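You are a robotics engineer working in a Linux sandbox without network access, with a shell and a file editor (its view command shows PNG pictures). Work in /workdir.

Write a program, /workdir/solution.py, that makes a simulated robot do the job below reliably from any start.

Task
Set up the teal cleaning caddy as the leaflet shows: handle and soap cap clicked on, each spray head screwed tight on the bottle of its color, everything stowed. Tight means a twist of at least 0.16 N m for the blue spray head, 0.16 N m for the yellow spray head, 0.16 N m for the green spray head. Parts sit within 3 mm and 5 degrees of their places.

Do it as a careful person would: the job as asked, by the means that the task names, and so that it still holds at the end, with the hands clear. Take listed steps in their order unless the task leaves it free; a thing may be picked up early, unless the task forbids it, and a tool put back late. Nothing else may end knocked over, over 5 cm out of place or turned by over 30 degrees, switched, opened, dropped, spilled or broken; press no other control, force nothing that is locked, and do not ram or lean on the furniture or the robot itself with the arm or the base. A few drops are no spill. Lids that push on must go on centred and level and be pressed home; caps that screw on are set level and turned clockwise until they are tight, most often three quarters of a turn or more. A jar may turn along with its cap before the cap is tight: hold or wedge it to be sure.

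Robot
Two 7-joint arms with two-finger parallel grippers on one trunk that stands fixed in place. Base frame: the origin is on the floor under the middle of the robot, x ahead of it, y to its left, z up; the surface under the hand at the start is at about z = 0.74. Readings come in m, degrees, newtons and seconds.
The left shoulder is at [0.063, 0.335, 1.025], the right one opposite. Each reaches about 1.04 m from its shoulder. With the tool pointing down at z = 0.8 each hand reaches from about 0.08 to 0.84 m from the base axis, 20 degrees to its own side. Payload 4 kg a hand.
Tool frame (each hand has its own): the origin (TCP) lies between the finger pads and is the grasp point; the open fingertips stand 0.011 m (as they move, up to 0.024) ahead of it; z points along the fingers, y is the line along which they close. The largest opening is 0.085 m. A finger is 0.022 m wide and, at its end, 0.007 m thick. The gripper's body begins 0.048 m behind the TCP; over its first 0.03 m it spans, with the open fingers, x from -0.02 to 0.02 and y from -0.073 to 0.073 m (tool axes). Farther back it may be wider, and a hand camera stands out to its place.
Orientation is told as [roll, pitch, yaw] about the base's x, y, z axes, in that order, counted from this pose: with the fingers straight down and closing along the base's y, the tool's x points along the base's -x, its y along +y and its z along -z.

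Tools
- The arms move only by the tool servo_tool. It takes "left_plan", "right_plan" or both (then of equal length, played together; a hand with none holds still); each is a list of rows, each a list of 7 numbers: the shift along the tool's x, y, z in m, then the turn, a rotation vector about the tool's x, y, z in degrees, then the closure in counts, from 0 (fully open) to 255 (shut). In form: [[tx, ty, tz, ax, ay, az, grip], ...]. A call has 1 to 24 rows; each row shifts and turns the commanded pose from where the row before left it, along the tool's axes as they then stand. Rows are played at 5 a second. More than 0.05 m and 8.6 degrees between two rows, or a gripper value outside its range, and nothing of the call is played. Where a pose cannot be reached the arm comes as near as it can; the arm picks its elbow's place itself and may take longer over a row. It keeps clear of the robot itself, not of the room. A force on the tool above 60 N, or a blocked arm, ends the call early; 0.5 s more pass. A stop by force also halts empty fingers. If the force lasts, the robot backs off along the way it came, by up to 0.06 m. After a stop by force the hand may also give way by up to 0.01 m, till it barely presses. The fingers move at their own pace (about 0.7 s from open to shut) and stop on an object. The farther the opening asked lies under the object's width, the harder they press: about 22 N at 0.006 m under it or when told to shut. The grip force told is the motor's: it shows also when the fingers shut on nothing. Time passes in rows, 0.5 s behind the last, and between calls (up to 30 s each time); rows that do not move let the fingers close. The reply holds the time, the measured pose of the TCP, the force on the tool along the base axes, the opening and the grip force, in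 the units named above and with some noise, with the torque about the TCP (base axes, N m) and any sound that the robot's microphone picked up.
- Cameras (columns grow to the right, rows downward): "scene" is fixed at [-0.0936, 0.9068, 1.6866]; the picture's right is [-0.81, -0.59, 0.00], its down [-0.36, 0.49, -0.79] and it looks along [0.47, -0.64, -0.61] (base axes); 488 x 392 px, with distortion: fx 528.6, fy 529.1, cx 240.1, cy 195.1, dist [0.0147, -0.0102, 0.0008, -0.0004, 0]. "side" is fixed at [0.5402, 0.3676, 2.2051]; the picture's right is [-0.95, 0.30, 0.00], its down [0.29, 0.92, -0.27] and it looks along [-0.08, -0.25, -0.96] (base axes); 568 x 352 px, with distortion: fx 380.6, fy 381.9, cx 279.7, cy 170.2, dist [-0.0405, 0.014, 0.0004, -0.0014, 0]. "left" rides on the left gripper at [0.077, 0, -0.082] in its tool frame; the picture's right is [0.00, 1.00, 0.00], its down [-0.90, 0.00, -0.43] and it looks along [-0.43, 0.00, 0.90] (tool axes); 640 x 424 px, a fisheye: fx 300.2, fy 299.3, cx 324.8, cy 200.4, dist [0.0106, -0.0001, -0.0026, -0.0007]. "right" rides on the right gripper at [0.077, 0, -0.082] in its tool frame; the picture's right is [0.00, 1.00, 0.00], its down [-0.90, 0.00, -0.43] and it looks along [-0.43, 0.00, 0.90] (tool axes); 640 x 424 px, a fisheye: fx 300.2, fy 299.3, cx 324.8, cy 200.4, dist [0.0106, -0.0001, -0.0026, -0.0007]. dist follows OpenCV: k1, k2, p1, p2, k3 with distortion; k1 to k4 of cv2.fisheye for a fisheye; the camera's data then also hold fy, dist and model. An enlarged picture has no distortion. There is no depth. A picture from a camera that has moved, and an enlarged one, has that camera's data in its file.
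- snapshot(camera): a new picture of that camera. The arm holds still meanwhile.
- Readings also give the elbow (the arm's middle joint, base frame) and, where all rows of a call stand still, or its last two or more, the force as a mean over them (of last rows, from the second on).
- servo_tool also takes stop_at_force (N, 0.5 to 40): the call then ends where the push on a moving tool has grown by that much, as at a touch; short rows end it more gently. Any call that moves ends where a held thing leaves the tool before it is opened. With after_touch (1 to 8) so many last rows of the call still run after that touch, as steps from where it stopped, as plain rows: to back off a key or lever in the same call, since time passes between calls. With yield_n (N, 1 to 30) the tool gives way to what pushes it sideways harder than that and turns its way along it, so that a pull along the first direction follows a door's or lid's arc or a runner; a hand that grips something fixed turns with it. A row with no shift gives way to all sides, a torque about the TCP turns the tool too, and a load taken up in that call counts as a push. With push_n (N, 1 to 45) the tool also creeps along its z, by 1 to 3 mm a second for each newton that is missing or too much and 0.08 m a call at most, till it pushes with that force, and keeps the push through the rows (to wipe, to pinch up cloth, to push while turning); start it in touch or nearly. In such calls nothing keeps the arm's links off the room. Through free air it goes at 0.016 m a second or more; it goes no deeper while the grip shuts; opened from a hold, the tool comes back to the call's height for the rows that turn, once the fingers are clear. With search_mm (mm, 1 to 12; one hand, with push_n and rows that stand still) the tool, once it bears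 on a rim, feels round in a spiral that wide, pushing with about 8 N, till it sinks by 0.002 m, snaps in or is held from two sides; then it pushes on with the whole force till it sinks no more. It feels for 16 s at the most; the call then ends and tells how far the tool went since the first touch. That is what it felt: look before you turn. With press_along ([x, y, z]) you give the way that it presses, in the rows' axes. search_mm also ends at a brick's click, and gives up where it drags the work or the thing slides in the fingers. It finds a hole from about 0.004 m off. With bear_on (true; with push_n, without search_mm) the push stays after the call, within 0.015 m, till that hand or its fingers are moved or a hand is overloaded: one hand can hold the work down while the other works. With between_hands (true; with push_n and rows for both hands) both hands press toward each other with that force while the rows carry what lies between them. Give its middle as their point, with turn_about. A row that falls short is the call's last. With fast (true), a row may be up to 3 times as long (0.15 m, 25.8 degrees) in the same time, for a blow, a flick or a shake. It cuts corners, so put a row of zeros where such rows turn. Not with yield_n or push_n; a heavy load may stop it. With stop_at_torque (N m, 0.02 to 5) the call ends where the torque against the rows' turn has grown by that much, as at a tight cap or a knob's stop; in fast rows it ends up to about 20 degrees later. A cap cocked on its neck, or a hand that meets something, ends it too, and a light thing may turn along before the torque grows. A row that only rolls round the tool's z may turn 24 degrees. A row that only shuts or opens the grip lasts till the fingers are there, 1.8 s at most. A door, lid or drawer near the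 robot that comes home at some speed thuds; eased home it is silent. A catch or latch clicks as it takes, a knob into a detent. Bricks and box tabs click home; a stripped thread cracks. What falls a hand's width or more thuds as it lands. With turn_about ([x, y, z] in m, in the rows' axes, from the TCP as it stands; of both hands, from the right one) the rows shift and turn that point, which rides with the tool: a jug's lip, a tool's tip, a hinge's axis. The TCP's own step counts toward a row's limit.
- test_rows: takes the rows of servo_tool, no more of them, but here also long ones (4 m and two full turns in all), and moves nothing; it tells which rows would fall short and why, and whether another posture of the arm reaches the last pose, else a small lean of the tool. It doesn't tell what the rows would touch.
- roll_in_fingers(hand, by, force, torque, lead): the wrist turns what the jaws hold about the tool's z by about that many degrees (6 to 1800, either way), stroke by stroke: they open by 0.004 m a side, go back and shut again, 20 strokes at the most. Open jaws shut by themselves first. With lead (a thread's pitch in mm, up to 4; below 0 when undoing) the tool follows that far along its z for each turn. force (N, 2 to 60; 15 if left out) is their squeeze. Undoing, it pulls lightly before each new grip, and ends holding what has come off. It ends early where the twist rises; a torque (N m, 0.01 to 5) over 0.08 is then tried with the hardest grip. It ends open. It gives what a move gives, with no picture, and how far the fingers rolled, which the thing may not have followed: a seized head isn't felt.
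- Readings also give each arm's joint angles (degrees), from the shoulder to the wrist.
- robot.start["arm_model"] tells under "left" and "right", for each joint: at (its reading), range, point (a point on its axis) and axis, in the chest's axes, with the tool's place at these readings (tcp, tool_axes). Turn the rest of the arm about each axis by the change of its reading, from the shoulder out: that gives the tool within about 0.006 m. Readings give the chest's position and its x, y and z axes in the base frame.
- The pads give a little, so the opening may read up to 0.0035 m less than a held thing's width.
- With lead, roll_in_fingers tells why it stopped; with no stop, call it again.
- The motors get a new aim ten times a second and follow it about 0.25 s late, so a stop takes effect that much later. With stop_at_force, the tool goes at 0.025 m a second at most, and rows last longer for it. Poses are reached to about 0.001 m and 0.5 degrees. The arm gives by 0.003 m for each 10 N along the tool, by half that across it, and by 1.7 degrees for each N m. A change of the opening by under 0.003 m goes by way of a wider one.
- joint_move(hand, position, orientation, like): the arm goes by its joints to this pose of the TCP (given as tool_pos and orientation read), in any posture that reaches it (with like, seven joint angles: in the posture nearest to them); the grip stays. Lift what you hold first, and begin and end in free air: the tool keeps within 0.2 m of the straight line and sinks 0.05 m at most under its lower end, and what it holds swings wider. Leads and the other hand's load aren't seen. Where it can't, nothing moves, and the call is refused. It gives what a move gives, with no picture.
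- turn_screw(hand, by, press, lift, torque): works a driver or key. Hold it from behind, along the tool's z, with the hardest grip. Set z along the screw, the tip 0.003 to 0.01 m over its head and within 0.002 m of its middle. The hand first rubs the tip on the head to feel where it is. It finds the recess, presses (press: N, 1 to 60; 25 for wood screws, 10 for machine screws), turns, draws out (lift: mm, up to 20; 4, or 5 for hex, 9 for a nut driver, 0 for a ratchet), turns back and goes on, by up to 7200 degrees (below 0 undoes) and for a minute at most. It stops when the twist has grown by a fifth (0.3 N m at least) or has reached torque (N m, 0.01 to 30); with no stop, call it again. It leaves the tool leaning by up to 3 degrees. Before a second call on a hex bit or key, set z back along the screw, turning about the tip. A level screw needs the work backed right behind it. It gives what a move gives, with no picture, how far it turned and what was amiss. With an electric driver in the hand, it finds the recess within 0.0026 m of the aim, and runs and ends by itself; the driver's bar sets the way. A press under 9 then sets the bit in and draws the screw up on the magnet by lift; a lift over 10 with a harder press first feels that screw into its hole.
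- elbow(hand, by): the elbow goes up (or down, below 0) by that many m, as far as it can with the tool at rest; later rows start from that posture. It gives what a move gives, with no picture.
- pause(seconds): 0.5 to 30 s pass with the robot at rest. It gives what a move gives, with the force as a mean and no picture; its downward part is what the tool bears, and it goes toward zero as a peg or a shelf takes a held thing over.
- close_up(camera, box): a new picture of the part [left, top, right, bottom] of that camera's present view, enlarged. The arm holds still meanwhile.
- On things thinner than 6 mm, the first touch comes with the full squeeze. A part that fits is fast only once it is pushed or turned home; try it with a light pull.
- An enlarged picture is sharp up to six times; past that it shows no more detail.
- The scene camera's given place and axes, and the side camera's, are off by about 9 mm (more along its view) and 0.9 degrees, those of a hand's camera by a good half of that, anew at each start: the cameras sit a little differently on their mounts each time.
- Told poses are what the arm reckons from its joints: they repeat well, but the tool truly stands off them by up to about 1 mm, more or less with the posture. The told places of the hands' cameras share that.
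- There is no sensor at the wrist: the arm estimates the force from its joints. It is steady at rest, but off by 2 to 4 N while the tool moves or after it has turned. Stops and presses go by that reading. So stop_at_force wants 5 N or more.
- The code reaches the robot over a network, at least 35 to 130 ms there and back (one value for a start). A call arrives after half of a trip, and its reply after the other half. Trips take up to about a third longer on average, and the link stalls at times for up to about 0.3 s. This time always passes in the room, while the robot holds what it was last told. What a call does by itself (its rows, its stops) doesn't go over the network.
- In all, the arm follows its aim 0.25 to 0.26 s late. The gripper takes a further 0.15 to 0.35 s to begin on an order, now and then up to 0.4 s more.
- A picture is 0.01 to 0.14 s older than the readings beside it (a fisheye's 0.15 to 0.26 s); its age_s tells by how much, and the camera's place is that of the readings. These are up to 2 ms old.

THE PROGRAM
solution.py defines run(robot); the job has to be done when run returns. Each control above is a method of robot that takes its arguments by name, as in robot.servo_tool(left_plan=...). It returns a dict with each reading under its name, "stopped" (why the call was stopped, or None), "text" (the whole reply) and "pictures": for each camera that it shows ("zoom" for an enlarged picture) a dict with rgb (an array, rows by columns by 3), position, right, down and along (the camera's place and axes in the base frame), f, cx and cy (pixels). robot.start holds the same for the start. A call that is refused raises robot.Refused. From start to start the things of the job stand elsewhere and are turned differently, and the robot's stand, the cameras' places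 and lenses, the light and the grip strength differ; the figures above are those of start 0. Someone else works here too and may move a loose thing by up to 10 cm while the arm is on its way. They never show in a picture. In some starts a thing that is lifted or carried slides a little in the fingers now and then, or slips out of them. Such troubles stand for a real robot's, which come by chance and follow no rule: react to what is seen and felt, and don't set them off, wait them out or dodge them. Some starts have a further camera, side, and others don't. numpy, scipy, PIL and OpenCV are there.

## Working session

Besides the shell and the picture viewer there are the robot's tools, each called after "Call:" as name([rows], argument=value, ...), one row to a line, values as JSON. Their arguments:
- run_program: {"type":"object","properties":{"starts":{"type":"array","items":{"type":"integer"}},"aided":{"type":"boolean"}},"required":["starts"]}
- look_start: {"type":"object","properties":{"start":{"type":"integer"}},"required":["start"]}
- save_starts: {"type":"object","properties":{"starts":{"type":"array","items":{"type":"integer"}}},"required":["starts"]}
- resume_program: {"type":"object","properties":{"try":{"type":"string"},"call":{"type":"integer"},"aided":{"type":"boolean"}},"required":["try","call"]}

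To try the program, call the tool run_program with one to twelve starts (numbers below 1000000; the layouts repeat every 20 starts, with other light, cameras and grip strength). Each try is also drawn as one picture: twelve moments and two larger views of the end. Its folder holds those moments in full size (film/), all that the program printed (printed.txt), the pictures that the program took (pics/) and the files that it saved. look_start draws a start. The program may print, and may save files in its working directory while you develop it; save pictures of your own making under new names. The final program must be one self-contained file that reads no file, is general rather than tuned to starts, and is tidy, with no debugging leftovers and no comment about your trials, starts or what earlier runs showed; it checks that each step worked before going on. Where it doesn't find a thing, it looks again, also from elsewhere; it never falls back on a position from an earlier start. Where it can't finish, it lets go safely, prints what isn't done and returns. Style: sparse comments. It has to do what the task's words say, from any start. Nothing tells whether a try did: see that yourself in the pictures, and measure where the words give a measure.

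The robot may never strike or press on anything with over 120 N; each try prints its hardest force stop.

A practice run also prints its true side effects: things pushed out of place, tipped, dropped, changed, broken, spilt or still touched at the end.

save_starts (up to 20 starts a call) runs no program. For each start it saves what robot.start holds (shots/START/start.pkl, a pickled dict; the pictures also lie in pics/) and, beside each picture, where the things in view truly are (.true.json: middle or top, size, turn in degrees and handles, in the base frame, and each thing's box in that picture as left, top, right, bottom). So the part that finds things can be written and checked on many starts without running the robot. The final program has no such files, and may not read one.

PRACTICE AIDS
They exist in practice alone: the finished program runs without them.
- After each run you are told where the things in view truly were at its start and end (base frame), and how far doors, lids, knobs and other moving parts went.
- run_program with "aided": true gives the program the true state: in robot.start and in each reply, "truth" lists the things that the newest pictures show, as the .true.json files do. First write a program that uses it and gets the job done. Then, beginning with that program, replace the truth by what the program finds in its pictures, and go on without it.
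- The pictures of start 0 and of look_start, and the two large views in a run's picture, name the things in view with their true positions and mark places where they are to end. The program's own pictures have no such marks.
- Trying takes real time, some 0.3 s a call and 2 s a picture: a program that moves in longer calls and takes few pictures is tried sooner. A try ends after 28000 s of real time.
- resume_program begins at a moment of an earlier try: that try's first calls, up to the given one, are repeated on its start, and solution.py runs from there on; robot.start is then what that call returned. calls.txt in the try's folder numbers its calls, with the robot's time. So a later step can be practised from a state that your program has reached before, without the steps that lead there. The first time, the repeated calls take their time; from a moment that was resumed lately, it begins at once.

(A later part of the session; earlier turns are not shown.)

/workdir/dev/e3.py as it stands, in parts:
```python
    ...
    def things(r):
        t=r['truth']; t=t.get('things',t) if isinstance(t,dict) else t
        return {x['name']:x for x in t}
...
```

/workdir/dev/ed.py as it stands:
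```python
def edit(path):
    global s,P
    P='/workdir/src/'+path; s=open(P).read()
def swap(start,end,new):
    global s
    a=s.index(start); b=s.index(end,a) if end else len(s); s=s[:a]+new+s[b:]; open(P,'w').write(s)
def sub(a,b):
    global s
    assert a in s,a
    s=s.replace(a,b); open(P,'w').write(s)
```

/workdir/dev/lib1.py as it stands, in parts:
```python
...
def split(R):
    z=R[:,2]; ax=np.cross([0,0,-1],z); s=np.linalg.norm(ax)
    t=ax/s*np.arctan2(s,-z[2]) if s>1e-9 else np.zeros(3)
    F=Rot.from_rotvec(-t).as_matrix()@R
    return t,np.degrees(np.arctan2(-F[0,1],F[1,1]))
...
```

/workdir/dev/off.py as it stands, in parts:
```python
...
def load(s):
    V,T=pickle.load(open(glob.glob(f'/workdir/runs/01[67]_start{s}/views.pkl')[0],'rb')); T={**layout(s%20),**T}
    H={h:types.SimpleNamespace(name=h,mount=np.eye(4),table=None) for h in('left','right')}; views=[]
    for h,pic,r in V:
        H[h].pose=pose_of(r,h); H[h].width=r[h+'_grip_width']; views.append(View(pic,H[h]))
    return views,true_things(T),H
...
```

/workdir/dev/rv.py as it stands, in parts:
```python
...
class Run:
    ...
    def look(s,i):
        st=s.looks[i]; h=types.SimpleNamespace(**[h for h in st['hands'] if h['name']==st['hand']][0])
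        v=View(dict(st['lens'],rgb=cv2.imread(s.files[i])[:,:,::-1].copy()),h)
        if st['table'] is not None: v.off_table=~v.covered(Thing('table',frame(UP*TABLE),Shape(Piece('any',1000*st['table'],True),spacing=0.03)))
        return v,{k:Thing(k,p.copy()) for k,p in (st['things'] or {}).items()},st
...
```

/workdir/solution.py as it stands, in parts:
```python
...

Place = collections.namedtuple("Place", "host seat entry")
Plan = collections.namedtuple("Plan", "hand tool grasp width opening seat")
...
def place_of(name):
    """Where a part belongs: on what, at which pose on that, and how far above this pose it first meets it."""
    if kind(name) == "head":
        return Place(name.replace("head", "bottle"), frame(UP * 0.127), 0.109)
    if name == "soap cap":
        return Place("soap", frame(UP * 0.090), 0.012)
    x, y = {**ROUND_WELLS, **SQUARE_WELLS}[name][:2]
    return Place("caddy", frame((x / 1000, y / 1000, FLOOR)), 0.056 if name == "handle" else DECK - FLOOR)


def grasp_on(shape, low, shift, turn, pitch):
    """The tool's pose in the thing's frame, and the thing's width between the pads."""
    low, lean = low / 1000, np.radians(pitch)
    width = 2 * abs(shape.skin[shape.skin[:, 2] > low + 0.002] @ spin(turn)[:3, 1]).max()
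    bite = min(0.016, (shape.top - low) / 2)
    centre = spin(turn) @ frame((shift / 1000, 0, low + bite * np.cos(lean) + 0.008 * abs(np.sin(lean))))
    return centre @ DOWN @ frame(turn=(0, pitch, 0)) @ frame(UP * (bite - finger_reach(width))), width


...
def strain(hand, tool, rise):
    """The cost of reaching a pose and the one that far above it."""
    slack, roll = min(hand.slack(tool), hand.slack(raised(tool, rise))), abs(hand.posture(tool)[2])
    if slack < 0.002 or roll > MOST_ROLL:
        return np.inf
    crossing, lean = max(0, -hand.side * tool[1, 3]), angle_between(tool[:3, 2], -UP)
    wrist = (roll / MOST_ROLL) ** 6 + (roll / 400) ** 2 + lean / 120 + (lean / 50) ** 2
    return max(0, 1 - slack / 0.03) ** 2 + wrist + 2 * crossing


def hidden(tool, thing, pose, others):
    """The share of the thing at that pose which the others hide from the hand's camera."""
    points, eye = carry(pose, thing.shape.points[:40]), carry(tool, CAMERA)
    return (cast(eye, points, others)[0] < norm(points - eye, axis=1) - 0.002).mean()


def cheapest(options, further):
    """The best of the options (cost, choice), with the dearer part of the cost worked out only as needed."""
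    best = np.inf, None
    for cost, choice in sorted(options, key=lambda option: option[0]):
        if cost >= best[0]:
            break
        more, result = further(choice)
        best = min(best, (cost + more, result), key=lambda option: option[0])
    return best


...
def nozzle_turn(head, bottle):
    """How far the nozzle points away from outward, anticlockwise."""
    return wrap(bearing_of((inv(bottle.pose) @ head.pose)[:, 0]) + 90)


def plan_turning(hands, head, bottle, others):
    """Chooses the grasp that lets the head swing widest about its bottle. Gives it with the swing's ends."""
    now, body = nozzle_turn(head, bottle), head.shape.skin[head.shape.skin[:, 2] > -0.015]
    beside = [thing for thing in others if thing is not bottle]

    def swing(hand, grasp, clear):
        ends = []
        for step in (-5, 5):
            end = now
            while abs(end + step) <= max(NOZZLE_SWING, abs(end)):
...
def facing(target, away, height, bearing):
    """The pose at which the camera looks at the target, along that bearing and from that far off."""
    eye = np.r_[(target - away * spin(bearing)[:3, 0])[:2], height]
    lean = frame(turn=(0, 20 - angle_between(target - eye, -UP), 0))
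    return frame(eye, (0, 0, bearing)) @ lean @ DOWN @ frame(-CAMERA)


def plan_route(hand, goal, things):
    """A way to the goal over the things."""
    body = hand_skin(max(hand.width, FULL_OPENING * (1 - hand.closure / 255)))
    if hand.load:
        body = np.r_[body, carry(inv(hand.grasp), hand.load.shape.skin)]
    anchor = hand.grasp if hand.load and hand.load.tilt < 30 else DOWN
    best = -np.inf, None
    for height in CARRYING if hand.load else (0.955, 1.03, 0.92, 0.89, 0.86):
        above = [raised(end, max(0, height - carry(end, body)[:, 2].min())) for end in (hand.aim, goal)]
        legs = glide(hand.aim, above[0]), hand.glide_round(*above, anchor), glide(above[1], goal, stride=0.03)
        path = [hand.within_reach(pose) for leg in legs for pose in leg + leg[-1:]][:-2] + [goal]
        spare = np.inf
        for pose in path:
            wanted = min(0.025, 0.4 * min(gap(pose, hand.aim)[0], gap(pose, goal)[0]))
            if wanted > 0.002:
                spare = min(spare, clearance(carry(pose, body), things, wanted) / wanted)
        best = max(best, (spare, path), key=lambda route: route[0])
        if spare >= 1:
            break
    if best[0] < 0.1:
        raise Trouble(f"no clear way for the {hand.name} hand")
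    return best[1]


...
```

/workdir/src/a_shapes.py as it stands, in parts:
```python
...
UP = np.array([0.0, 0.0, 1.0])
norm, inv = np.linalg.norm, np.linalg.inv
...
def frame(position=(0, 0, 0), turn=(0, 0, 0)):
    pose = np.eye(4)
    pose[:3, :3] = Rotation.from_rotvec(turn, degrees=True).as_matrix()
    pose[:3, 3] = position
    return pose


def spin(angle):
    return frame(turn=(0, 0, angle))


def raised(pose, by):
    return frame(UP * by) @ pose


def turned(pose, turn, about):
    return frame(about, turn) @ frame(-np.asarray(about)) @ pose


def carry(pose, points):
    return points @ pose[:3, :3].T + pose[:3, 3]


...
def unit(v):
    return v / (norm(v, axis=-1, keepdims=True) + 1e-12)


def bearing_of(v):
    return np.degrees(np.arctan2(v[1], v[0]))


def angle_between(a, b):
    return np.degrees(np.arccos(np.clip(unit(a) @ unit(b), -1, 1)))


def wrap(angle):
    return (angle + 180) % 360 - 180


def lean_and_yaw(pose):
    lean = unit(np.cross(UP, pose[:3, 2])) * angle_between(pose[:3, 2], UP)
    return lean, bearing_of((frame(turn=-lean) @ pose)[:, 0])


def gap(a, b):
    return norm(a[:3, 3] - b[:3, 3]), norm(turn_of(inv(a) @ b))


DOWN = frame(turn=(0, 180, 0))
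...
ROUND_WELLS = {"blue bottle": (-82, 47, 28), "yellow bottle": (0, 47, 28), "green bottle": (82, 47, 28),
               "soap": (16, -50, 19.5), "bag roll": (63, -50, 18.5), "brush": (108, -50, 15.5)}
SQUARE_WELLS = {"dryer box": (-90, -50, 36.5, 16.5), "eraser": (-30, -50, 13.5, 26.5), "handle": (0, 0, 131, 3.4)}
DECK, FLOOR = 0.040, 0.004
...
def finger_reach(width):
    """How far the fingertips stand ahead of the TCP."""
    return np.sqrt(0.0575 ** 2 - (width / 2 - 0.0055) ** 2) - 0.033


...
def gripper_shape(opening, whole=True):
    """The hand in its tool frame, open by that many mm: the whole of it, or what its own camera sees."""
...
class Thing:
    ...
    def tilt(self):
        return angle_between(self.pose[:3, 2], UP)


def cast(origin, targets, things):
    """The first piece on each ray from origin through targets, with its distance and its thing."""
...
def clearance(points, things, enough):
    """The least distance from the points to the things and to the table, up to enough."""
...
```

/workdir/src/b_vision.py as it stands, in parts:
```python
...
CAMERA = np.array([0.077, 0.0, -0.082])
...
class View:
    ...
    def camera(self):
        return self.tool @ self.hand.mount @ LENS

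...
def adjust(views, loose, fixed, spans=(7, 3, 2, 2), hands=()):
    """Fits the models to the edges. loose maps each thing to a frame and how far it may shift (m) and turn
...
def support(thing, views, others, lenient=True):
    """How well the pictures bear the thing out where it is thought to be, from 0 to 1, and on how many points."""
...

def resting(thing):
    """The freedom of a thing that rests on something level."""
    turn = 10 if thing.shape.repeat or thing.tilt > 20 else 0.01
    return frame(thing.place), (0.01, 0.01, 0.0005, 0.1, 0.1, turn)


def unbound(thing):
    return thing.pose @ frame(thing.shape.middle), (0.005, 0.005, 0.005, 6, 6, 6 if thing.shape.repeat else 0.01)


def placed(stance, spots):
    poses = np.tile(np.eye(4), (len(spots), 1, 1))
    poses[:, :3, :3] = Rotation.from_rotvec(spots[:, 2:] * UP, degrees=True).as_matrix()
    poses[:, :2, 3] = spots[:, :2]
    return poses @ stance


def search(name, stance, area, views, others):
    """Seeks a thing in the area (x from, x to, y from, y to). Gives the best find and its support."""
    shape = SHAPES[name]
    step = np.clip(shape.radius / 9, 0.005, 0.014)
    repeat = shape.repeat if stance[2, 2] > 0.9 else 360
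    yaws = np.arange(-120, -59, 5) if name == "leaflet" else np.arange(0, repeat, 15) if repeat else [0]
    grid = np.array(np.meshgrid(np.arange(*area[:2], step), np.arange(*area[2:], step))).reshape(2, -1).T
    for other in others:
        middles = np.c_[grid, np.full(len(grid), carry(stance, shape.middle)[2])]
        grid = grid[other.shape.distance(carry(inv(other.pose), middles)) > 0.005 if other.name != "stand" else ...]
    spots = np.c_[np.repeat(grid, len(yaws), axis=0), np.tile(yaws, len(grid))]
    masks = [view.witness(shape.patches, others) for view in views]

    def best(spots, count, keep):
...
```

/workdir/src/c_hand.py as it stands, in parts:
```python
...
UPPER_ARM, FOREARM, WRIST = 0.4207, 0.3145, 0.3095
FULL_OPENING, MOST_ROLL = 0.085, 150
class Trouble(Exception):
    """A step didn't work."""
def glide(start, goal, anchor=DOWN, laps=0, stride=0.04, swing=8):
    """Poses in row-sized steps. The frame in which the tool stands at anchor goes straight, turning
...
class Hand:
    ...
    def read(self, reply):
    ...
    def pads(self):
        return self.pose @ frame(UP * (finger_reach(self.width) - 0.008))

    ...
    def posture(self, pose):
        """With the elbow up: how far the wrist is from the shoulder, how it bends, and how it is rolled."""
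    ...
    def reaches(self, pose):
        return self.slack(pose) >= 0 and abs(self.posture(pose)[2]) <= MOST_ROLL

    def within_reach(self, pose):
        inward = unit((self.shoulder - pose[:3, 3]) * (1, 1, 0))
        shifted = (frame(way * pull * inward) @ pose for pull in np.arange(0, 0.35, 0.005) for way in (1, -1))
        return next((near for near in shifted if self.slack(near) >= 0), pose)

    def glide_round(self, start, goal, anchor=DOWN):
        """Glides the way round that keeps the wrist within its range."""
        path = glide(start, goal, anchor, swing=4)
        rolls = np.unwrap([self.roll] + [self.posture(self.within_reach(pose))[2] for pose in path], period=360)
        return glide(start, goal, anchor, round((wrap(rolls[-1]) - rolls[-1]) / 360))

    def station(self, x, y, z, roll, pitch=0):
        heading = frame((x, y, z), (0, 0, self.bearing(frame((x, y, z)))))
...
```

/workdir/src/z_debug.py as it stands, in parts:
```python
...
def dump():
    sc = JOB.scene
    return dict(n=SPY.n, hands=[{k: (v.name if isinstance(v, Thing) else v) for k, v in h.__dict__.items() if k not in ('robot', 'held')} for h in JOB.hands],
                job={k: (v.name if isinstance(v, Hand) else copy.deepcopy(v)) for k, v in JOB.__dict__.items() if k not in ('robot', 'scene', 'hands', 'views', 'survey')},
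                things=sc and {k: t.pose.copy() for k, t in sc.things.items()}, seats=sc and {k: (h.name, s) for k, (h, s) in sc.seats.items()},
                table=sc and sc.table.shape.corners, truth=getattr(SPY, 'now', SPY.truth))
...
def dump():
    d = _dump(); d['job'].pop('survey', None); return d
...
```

```bash
cd /workdir/dev && export OMP_NUM_THREADS=1 && grep -l "soap cap isn't" ../runs/025*/log.txt; grep -h "soap cap isn't" ../runs/025*/log.txt; cat > f3.py <<'EOF'
from rv import *
out=[]
for run in sys.argv[1:]:
    R=Run(run)
    for i,st in enumerate(R.looks):
        if not st['things']: continue
        v,T,st=R.look(i); held=[h['load'] for h in st['hands']]
        for k,t in T.items():
            if k in ('stand','holder','leaflet','caddy') or k in held or k in st['seats'] or norm(t.middle-v.camera[:3,3])>0.45: continue
            O=[x for x in T.values() if x is not t]; tw=Thing(k,t.pose); adjust([v],{tw:resting(tw)},O,(4,2)); s,c=support(tw,[v],O)
            if c>=25: out.append((run,st['n'],k,s,c,norm(t.middle-v.camera[:3,3])))
pickle.dump(out,open('/tmp/f3_%s.pkl'%sys.argv[1],'wb'))
EOF
python3 f3.py 025_start61 025_start65 & python3 f3.py 025_start63; wait; python3 - <<'EOF'
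import pickle,glob,collections,numpy as np
O=sum([pickle.load(open(f,'rb')) for f in glob.glob('/tmp/f3_*.pkl')],[])
D=collections.defaultdict(list)
for r,n,k,s,c,d in O: D[k.split()[-1]].append((s,c,r[-2:],n))
for k,v in D.items():
    print(k,len(v),np.percentile([x[0] for x in v],[1,5,50]).round(2),' '.join('%s:%d %.2f/%d'%(r,n,s,c) for s,c,r,n in sorted(v,key=lambda x:(x[2],x[3])) if s<0.2)[:700])
EOF
cut -c1-60 /tmp/r2.txt; grep -c '\*\*' /tmp/r1.txt /tmp/r2.txt; grep -o "[a-z]* \*\*[^/]*" /tmp/r2.txt
```

```text
../runs/025_start65/log.txt
 474   992 TROUBLE the soap cap isn't where it was
handle 6 [0.54 0.54 0.57] 
box 82 [0.47 0.55 0.71] 
soap 145 [0.08 0.16 0.63] 61:261 0.14/77 61:294 0.18/38 61:392 0.18/65 61:396 0.16/78 61:450 0.20/54 61:460 0.14/52 61:462 0.14/60 61:467 0.17/41 61:469 0.16/41 61:478 0.12/27 61:482 0.04/27 61:490 0.13/122 65:385 0.05/38
roll 109 [0.21 0.35 0.6 ] 63:457 0.20/34 65:360 0.19/29
brush 78 [0.37 0.48 0.64] 
eraser 82 [0.33 0.43 0.63] 65:262 0.03/25
cap 60 [0.02 0.41 0.57] 65:474 0.04/74 65:477 0.02/27 65:480 0.02/27
bottle 55 [0.56 0.59 0.71] 
head 108 [0.3  0.36 0.57] 65:87 0.10/35
50 60s cca .50/.42 hha .63/.18 bhe .66/.00 yhe .64/.00 ghe .
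53 61s cca .53/.46 hha .66/.19 bhe .65/.00 yhe .64/.00 ghe .
54 64s cca .53/.47 hha .66/.00 bhe .69/.00 yhe .67/.00 ghe .
55 75s cca .54/.45 hha .69/.21 bhe .65/.09 yhe .64/.10 ghe .
/tmp/r1.txt:0
/tmp/r2.txt:0
```

```bash
cd /workdir && cat > /tmp/e1.py <<'EOF'
exec(open('/workdir/dev/ed.py').read())
edit('b_vision.py')
swap('def resting(thing):','def placed(','''def resting(thing):
    """The freedom of a thing that stands on something level, or lies anyhow."""
    if thing.tilt > 1:
        return frame(thing.middle), (0.01, 0.01, 0.0015, 2, 2, 10)
    return frame(thing.place), (0.01, 0.01, 0.0005, 0.02, 0.02, 10 if thing.shape.repeat else 0.01)


def unbound(thing):
    return thing.pose @ frame(thing.shape.middle), (0.005, 0.005, 0.005, 6, 6, 6 if thing.shape.repeat else 0.01)


''')
sub('''    repeat = shape.repeat if stance[2, 2] > 0.9 else 360
''','''    repeat = shape.repeat
''')
edit('c_hand.py')
swap('    def within_reach(','    def glide_round','''    def within_reach(self, pose):
        """The pose, leant and then shifted as far as the arm needs."""
        inward = unit((self.shoulder - pose[:3, 3]) * (1, 1, 0))
        for pull, way in itertools.product(np.arange(0, 0.45, 0.005), (1, -1)):
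            lean = min(pull, 0.12)
            near = turned(pose, way * np.degrees(lean / WRIST) * np.cross(UP, inward), pose[:3, 3])
            near[:3, 3] += way * (pull - lean) * inward
            if self.slack(near) >= 0:
                return near
        return pose

''')
EOF
python3 /tmp/e1.py; cat > src/d_plan.py <<'EOF'


# ---------------------------------------------------------------- grasps and routes

def from_above(height, cost=0.0, shift=0, turn=0):
    """A grip: a frame at the fingertips, with z back toward the hand and y along the jaws, and its cost."""
    return [(spin(turn) @ frame((shift / 1000, 0, height / 1000)), cost)]


def from_side(height, depth, turns=(0,), rolls=(0, 180), cost=1.5):
    side = frame((-depth / 1000, 0, height / 1000), (0, 90, 0))
    return [(spin(turn) @ side @ spin(roll), cost) for turn in turns for roll in rolls]


GRIPS = {
    "handle": from_above(139) + from_side(151.5, 4.5, (90,), (90, -90)),
    "bottle": from_above(117) + from_side(128, 11) + from_side(75, 13, cost=1.8),
    "head": (from_above(28) + from_above(28, turn=180) + from_side(40, 5) + from_side(47, -15, (180,))
             + from_side(53, 7, (90, -90), cost=2)),
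    "box": (from_above(75) + from_above(85, 0.3) + from_above(76, 0.2, 18) + from_above(76, 0.2, -18)
            + from_above(78, 0.8, turn=90) + from_above(86, 1.1, turn=90) + from_side(80, -15) + from_side(80, 8, (90,))),
    "eraser": (from_above(74, turn=90) + from_above(74, 0.2) + from_above(83, 0.3, turn=90) + from_above(82, 0.6, 12, 90)
               + from_above(82, 0.6, -12, 90) + from_side(78, 6) + from_side(78, -5, (90,))),
    "soap": from_above(55) + from_above(90, 0.3) + from_side(68, 11),
    "cap": from_above(4) + from_side(14, 8),
    "roll": from_above(72) + from_above(81, 0.3) + from_side(80, 11),
    "brush": from_above(60) + from_above(80, 0.4) + from_side(74, 11),
}
PITCHES = range(-56, 57, 8)
NOZZLE_SWING = 115
HOVER = 0.025
CARRYING = (0.83, 0.865, 0.9, 0.93, 0.96, 1.03)

Place = collections.namedtuple("Place", "host seat entry")
Plan = collections.namedtuple("Plan", "hand tool grasp width opening goal")


def kind(name):
    return name.split()[-1]


def place_of(name):
    """Where a part belongs: on what, at which pose on that, and how far above this pose it first meets it."""
    if kind(name) == "head":
        return Place(name.replace("head", "bottle"), frame(UP * 0.127), 0.109)
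    if name == "soap cap":
        return Place("soap", frame(UP * 0.090), 0.012)
    x, y = {**ROUND_WELLS, **SQUARE_WELLS}[name][:2]
    return Place("caddy", frame((x / 1000, y / 1000, FLOOR)), 0.056 if name == "handle" else DECK - FLOOR)


def seatings(thing, host):
    """The poses at which the thing may be set in its place, each with a cost."""
    turns = np.arange(-195, 16, 15) if kind(thing.name) == "head" else np.arange(0, 360, thing.shape.repeat or 15)
    return [(0, host.pose @ place_of(thing.name).seat @ spin(turn)) for turn in turns]


def grasp_on(shape, grip, pitch):
    """The tool's pose in the thing's frame, and the thing's width between the pads."""
    skin, lean = carry(inv(grip), shape.skin), np.radians(pitch)
    bite = min(0.016, skin[:, 2].max() / 2)
    tips = frame(UP * (bite * np.cos(lean) + 0.008 * abs(np.sin(lean)))) @ DOWN @ frame(turn=(0, pitch, 0)) @ frame(UP * bite)
    x, y, z = carry(inv(tips), skin[skin[:, 2] > 0.002]).T
    between = y[(abs(x) < 0.011) & (abs(z + 0.0185) < 0.0185)]
    width = np.ptp(between)
    return grip @ tips @ frame((0, between.min() + width / 2, -finger_reach(width))), width


def hand_skin(opening):
    return gripper_shape(round(1000 * min(opening, FULL_OPENING))).skin


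def way_out(tool):
    """The way along which an open hand leaves a thing: upward, as far as the lean of the jaws allows."""
    jaws = tool[:3, 1]
    return -tool[:3, 2] if abs(jaws[2]) > 0.7 else unit(UP - jaws[2] * jaws)


def backed(tool, by):
    return frame(by * way_out(tool)) @ tool


def hover_over(thing, tool):
    """How far the hand backs from the pose until its fingertips are clear of the thing."""
    return ((carry(thing.pose, thing.shape.corners) - carry(tool, UP * 0.024)) @ way_out(tool)).max() + HOVER


def lift_for(points, things, wanted=0.002):
    """How far the points have to rise to be free of the things."""
    return next((rise for rise in np.arange(0, 0.13, 0.004) if clearance(points + UP * rise, things, wanted) >= wanted), 0.13)


def room(tool, opening, things, backs=(0, 0.025, 0.05, 0.09), enough=0.012):
    """How much room the hand has at that pose and on its way to it."""
    for back in backs:
        enough = clearance(carry(backed(tool, back), hand_skin(opening)), things, enough) if enough > 0 else enough
    return enough


def crowding(free):
    return np.inf if free < 0.0005 else 3 * (1 - free / 0.012) ** 3 + 0.3 * (1 - free / 0.012)


def strain(hand, tool, rise):
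    """The cost of reaching a pose and the one that far above it."""
    lean = angle_between(tool[:3, 2], -UP)
    if lean > 100:
        return np.inf
    slack, roll = min(hand.slack(tool), hand.slack(raised(tool, rise))), abs(hand.posture(tool)[2])
    if slack < 0.002 or roll > MOST_ROLL:
        return np.inf
    wrist = (roll / MOST_ROLL) ** 6 + (roll / 400) ** 2 + lean / 120 + (lean / 50) ** 2
    return max(0, 1 - slack / 0.03) ** 2 + wrist + 2 * max(0, -hand.side * tool[1, 3]) + 3 * tool[2, 1] ** 2


def hidden(tool, thing, pose, others):
    """The share of the thing at that pose which the others hide from the hand's camera."""
    points, eye = carry(pose, thing.shape.points[:40]), carry(tool, CAMERA)
    return (cast(eye, points, others)[0] < norm(points - eye, axis=1) - 0.002).mean()


def cheapest(options, further):
    """The best of the options (cost, choice), with the dearer part of the cost worked out only as needed."""
    best = np.inf, None
    for cost, choice in sorted(options, key=lambda option: option[0]):
        if cost >= best[0]:
            break
        more, result = further(choice)
        best = min(best, (cost + more, result), key=lambda option: option[0])
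    return best


def reachings(hand, grasp, goals, entry):
    return [(cost + strain(hand, goal @ grasp, entry + 0.012), goal) for cost, goal in goals]


def best_goal(options, thing, grasp, width, others):
    def further(goal):
        above = raised(goal, 0.03)
        return crowding(room(goal @ grasp, width + 0.002, others)) + hidden(above @ grasp, thing, above, others), goal

    return cheapest(options, further)


def plan_move(hands, thing, goals, entry, lift, others):
    """Chooses the hand, the grasp and the goal for moving a thing. Gives the plan's cost with it."""
    yields = kind(thing.name) == "head" and thing.tilt < 5  # a hanging head turns into line with the jaws
    turns = (0, 12, -12, 24, -24, 35, -35) if yields else np.arange(0, 360, thing.shape.repeat or 15)

    def take(tool, width):
        cost, opening = min((crowding(room(tool, width + play, others)) + cost, min(width + play, FULL_OPENING))
                            for play, cost in ((0.03, 0), (0.012, 0.3)))
        if room(tool, opening, [thing], enough=0.001) < 0.001:
            return np.inf, None
        return cost + hidden(backed(tool, 0.04), thing, thing.pose, others), (tool, opening)

    def complete(choice):
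        hand, grasp, width, starts, ends, least = choice
        first, start = cheapest(starts, lambda tool: take(tool, width))
        second, goal = best_goal(ends, thing, grasp, width, others) if start else (np.inf, None)
        return first + second - least, start and Plan(hand, start[0], grasp, width, start[1], goal)

    options = []
    for (grip, cost), pitch in itertools.product(GRIPS[kind(thing.name)], PITCHES):
        grasp, width = grasp_on(thing.shape, grip, pitch)
        tools = [thing.pose @ spin(turn) @ grasp for turn in turns]
        for hand in hands if width < FULL_OPENING - 0.003 else ():
            starts = [(strain(hand, tool, max(lift, 0.04)) + yields * (turn / 25) ** 2, tool) for turn, tool in zip(turns, tools)]
            least = min(cost for cost, _ in starts)
            if np.isfinite(least):
                ends = reachings(hand, grasp, goals, entry)
                least += min((cost for cost, _ in ends), default=np.inf)
                options.append((cost + least, (hand, grasp, width, starts, ends, least)))
    return cheapest(options, complete)


def nozzle_turn(head, bottle):
    """How far the nozzle points away from outward, anticlockwise."""
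    return wrap(bearing_of((inv(bottle.pose) @ head.pose)[:, 0]) + 90)


def plan_turning(hands, head, bottle, others):
    """Chooses the grasp that lets the head swing widest about its bottle. Gives it with the swing's ends."""
    now, body = nozzle_turn(head, bottle), head.shape.skin[head.shape.skin[:, 2] > -0.015]
    beside = [thing for thing in others if thing is not bottle]

    def swing(hand, grasp, clear):
        ends = []
        for step in (-5, 5):
            end = now
            while abs(end + step) <= max(NOZZLE_SWING, abs(end)):
                pose = head.pose @ spin(end + step - now)
                if not (hand.reaches(raised(pose @ grasp, 0.005)) and clear(pose)):
                    break
                end += step
            ends.append(end)
        return 60 / (ends[1] - ends[0] + 1) * 4 + max(ends[0], -ends[1], 0) / 20, ends

    def complete(choice):
        hand, grasp, width, least = choice
        points = np.r_[body, carry(grasp, hand_skin(width))] - 0.006 * UP
        cost, ends = swing(hand, grasp, lambda pose: clearance(carry(pose, points), beside, 0.003) >= 0.003)
        plan = Plan(hand, head.pose @ grasp, grasp, width, width + 0.016, None)
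        return cost - least + crowding(room(plan.tool, plan.opening, others)), (plan, ends)

    options = []
    for hand, turn, pitch in itertools.product(hands, (0, 180), PITCHES):
        grasp, width = grasp_on(head.shape, frame(UP * 0.0205) @ spin(turn), pitch)  # the fingertips bear on the collar
        tool = head.pose @ grasp
        if np.isfinite(strain(hand, tool, 0.04)):
            least = swing(hand, grasp, lambda pose: True)[0]
            options.append((least + abs(pitch) / 30 + 2 * max(0, -hand.side * tool[1, 3]), (hand, grasp, width, least)))
    return cheapest(options, complete)


def facing(target, away, height, bearing):
    """The pose at which the camera looks at the target, along that bearing and from that far off."""
    eye = np.r_[(target - away * spin(bearing)[:3, 0])[:2], height]
    lean = frame(turn=(0, 20 - angle_between(target - eye, -UP), 0))
    return frame(eye, (0, 0, bearing)) @ lean @ DOWN @ frame(-CAMERA)


def plan_route(hand, goal, things):
    """A way to the goal: up, across and down. A load goes no higher than it needs to."""
    body = hand_skin(max(hand.width, FULL_OPENING * (1 - hand.closure / 255)))
    if hand.load:
        body = np.r_[body, carry(inv(hand.grasp), hand.load.shape.skin)]
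    anchor = hand.grasp if hand.load and max(hand.load.tilt, lean_of(goal @ inv(hand.grasp))) < 30 else DOWN
    best = -np.inf, None
    for height in CARRYING if hand.load else (0.955, 1.03, 0.92, 0.89, 0.86):
        above = [raised(end, max(0, height - carry(end, body)[:, 2].min())) for end in (hand.aim, goal)]
        legs = glide(hand.aim, above[0]), hand.glide_round(*above, anchor), glide(above[1], goal, stride=0.03)
        legs = [[hand.within_reach(pose) for pose in leg] for leg in legs]
        legs[2][-1] = goal
        spare, last = 1, hand.aim
        for leg, margin in zip(legs, (0.008, 0.022, 0.008)):
            for pose in leg:
                for between in glide(last, pose, stride=0.015, swing=4) if spare > best[0] else ():
                    wanted = min(margin, 0.4 * gap(between, hand.aim)[0], 0.4 * gap(between, goal)[0])
                    if wanted > 0.002:
                        spare = min(spare, clearance(carry(between, body), things, wanted) / wanted)
                last = pose
        if spare > best[0] + 0.05:
            best = spare, [pose for leg in legs for pose in leg + leg[-1:]][:-1]
        if best[0] > 0.95:
            break
    if best[0] < 0.12:
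        raise Trouble(f"no clear way for the {hand.name} hand")
    return best[1]
EOF
cat > /tmp/e1.py <<'EOF'
exec(open('/workdir/dev/ed.py').read())
edit('a_shapes.py')
sub('''def lean_and_yaw(pose):
    lean = unit(np.cross(UP, pose[:3, 2])) * angle_between(pose[:3, 2], UP)
''','''def lean_of(pose):
    return angle_between(pose[:3, 2], UP)


def lean_and_yaw(pose):
    lean = unit(np.cross(UP, pose[:3, 2])) * lean_of(pose)
''')
sub("return angle_between(self.pose[:3, 2], UP)","return lean_of(self.pose)")
EOF
python3 /tmp/e1.py; cat dev/p1.py
```

```text
from off import *
np.set_printoptions(linewidth=200,suppress=True)
SEQ=['handle','blue bottle','yellow bottle','green bottle','blue head','yellow head','green head','dryer box','eraser','soap','soap cap','bag roll','brush']
def setup(s):
    st=pickle.load(open(f'/workdir/shots/{s}/start.pkl','rb')); rb=types.SimpleNamespace(start=st)
    return [Hand(rb,n) for n in('left','right')],true_things(layout(s))
if __name__=='__main__':
  for s in map(int,sys.argv[1:]):
    hands,T=setup(s); out=[]; t0=time.time()
    for n in SEQ:
        if n not in T: out.append(n+' unknown'); continue
        t=T[n]; pl=place_of(n); host=T[pl.host]; others=[x for x in T.values() if x is not t]
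        c,p=plan_move(hands,t,host,pl,0.108 if 'head' in n else 0.04,others)
        if not np.isfinite(c): out.append('**'+n); t.pose=host.pose@pl.seat; continue
        pitch=angle_between(p.tool[:3,2],-UP); t.pose=host.pose@p.seat
        if 'head' in n: t.pose=host.pose@frame(UP*.1205)@spin(-90)
        if 'bottle' in n: t.pose=host.pose@pl.seat
        if c>1.0 or n=='eraser': out.append('%s %s%.1f p%.0f w%.0f r%.0f'%(n[0]+kind(n)[:2],p.hand.name[0],c,pitch,p.width*1000,1000*room(host.pose@p.seat@p.grasp,p.width+.006,others)))
    print(s,'%.0fs'%(time.time()-t0),'|'.join(out),flush=True)
```

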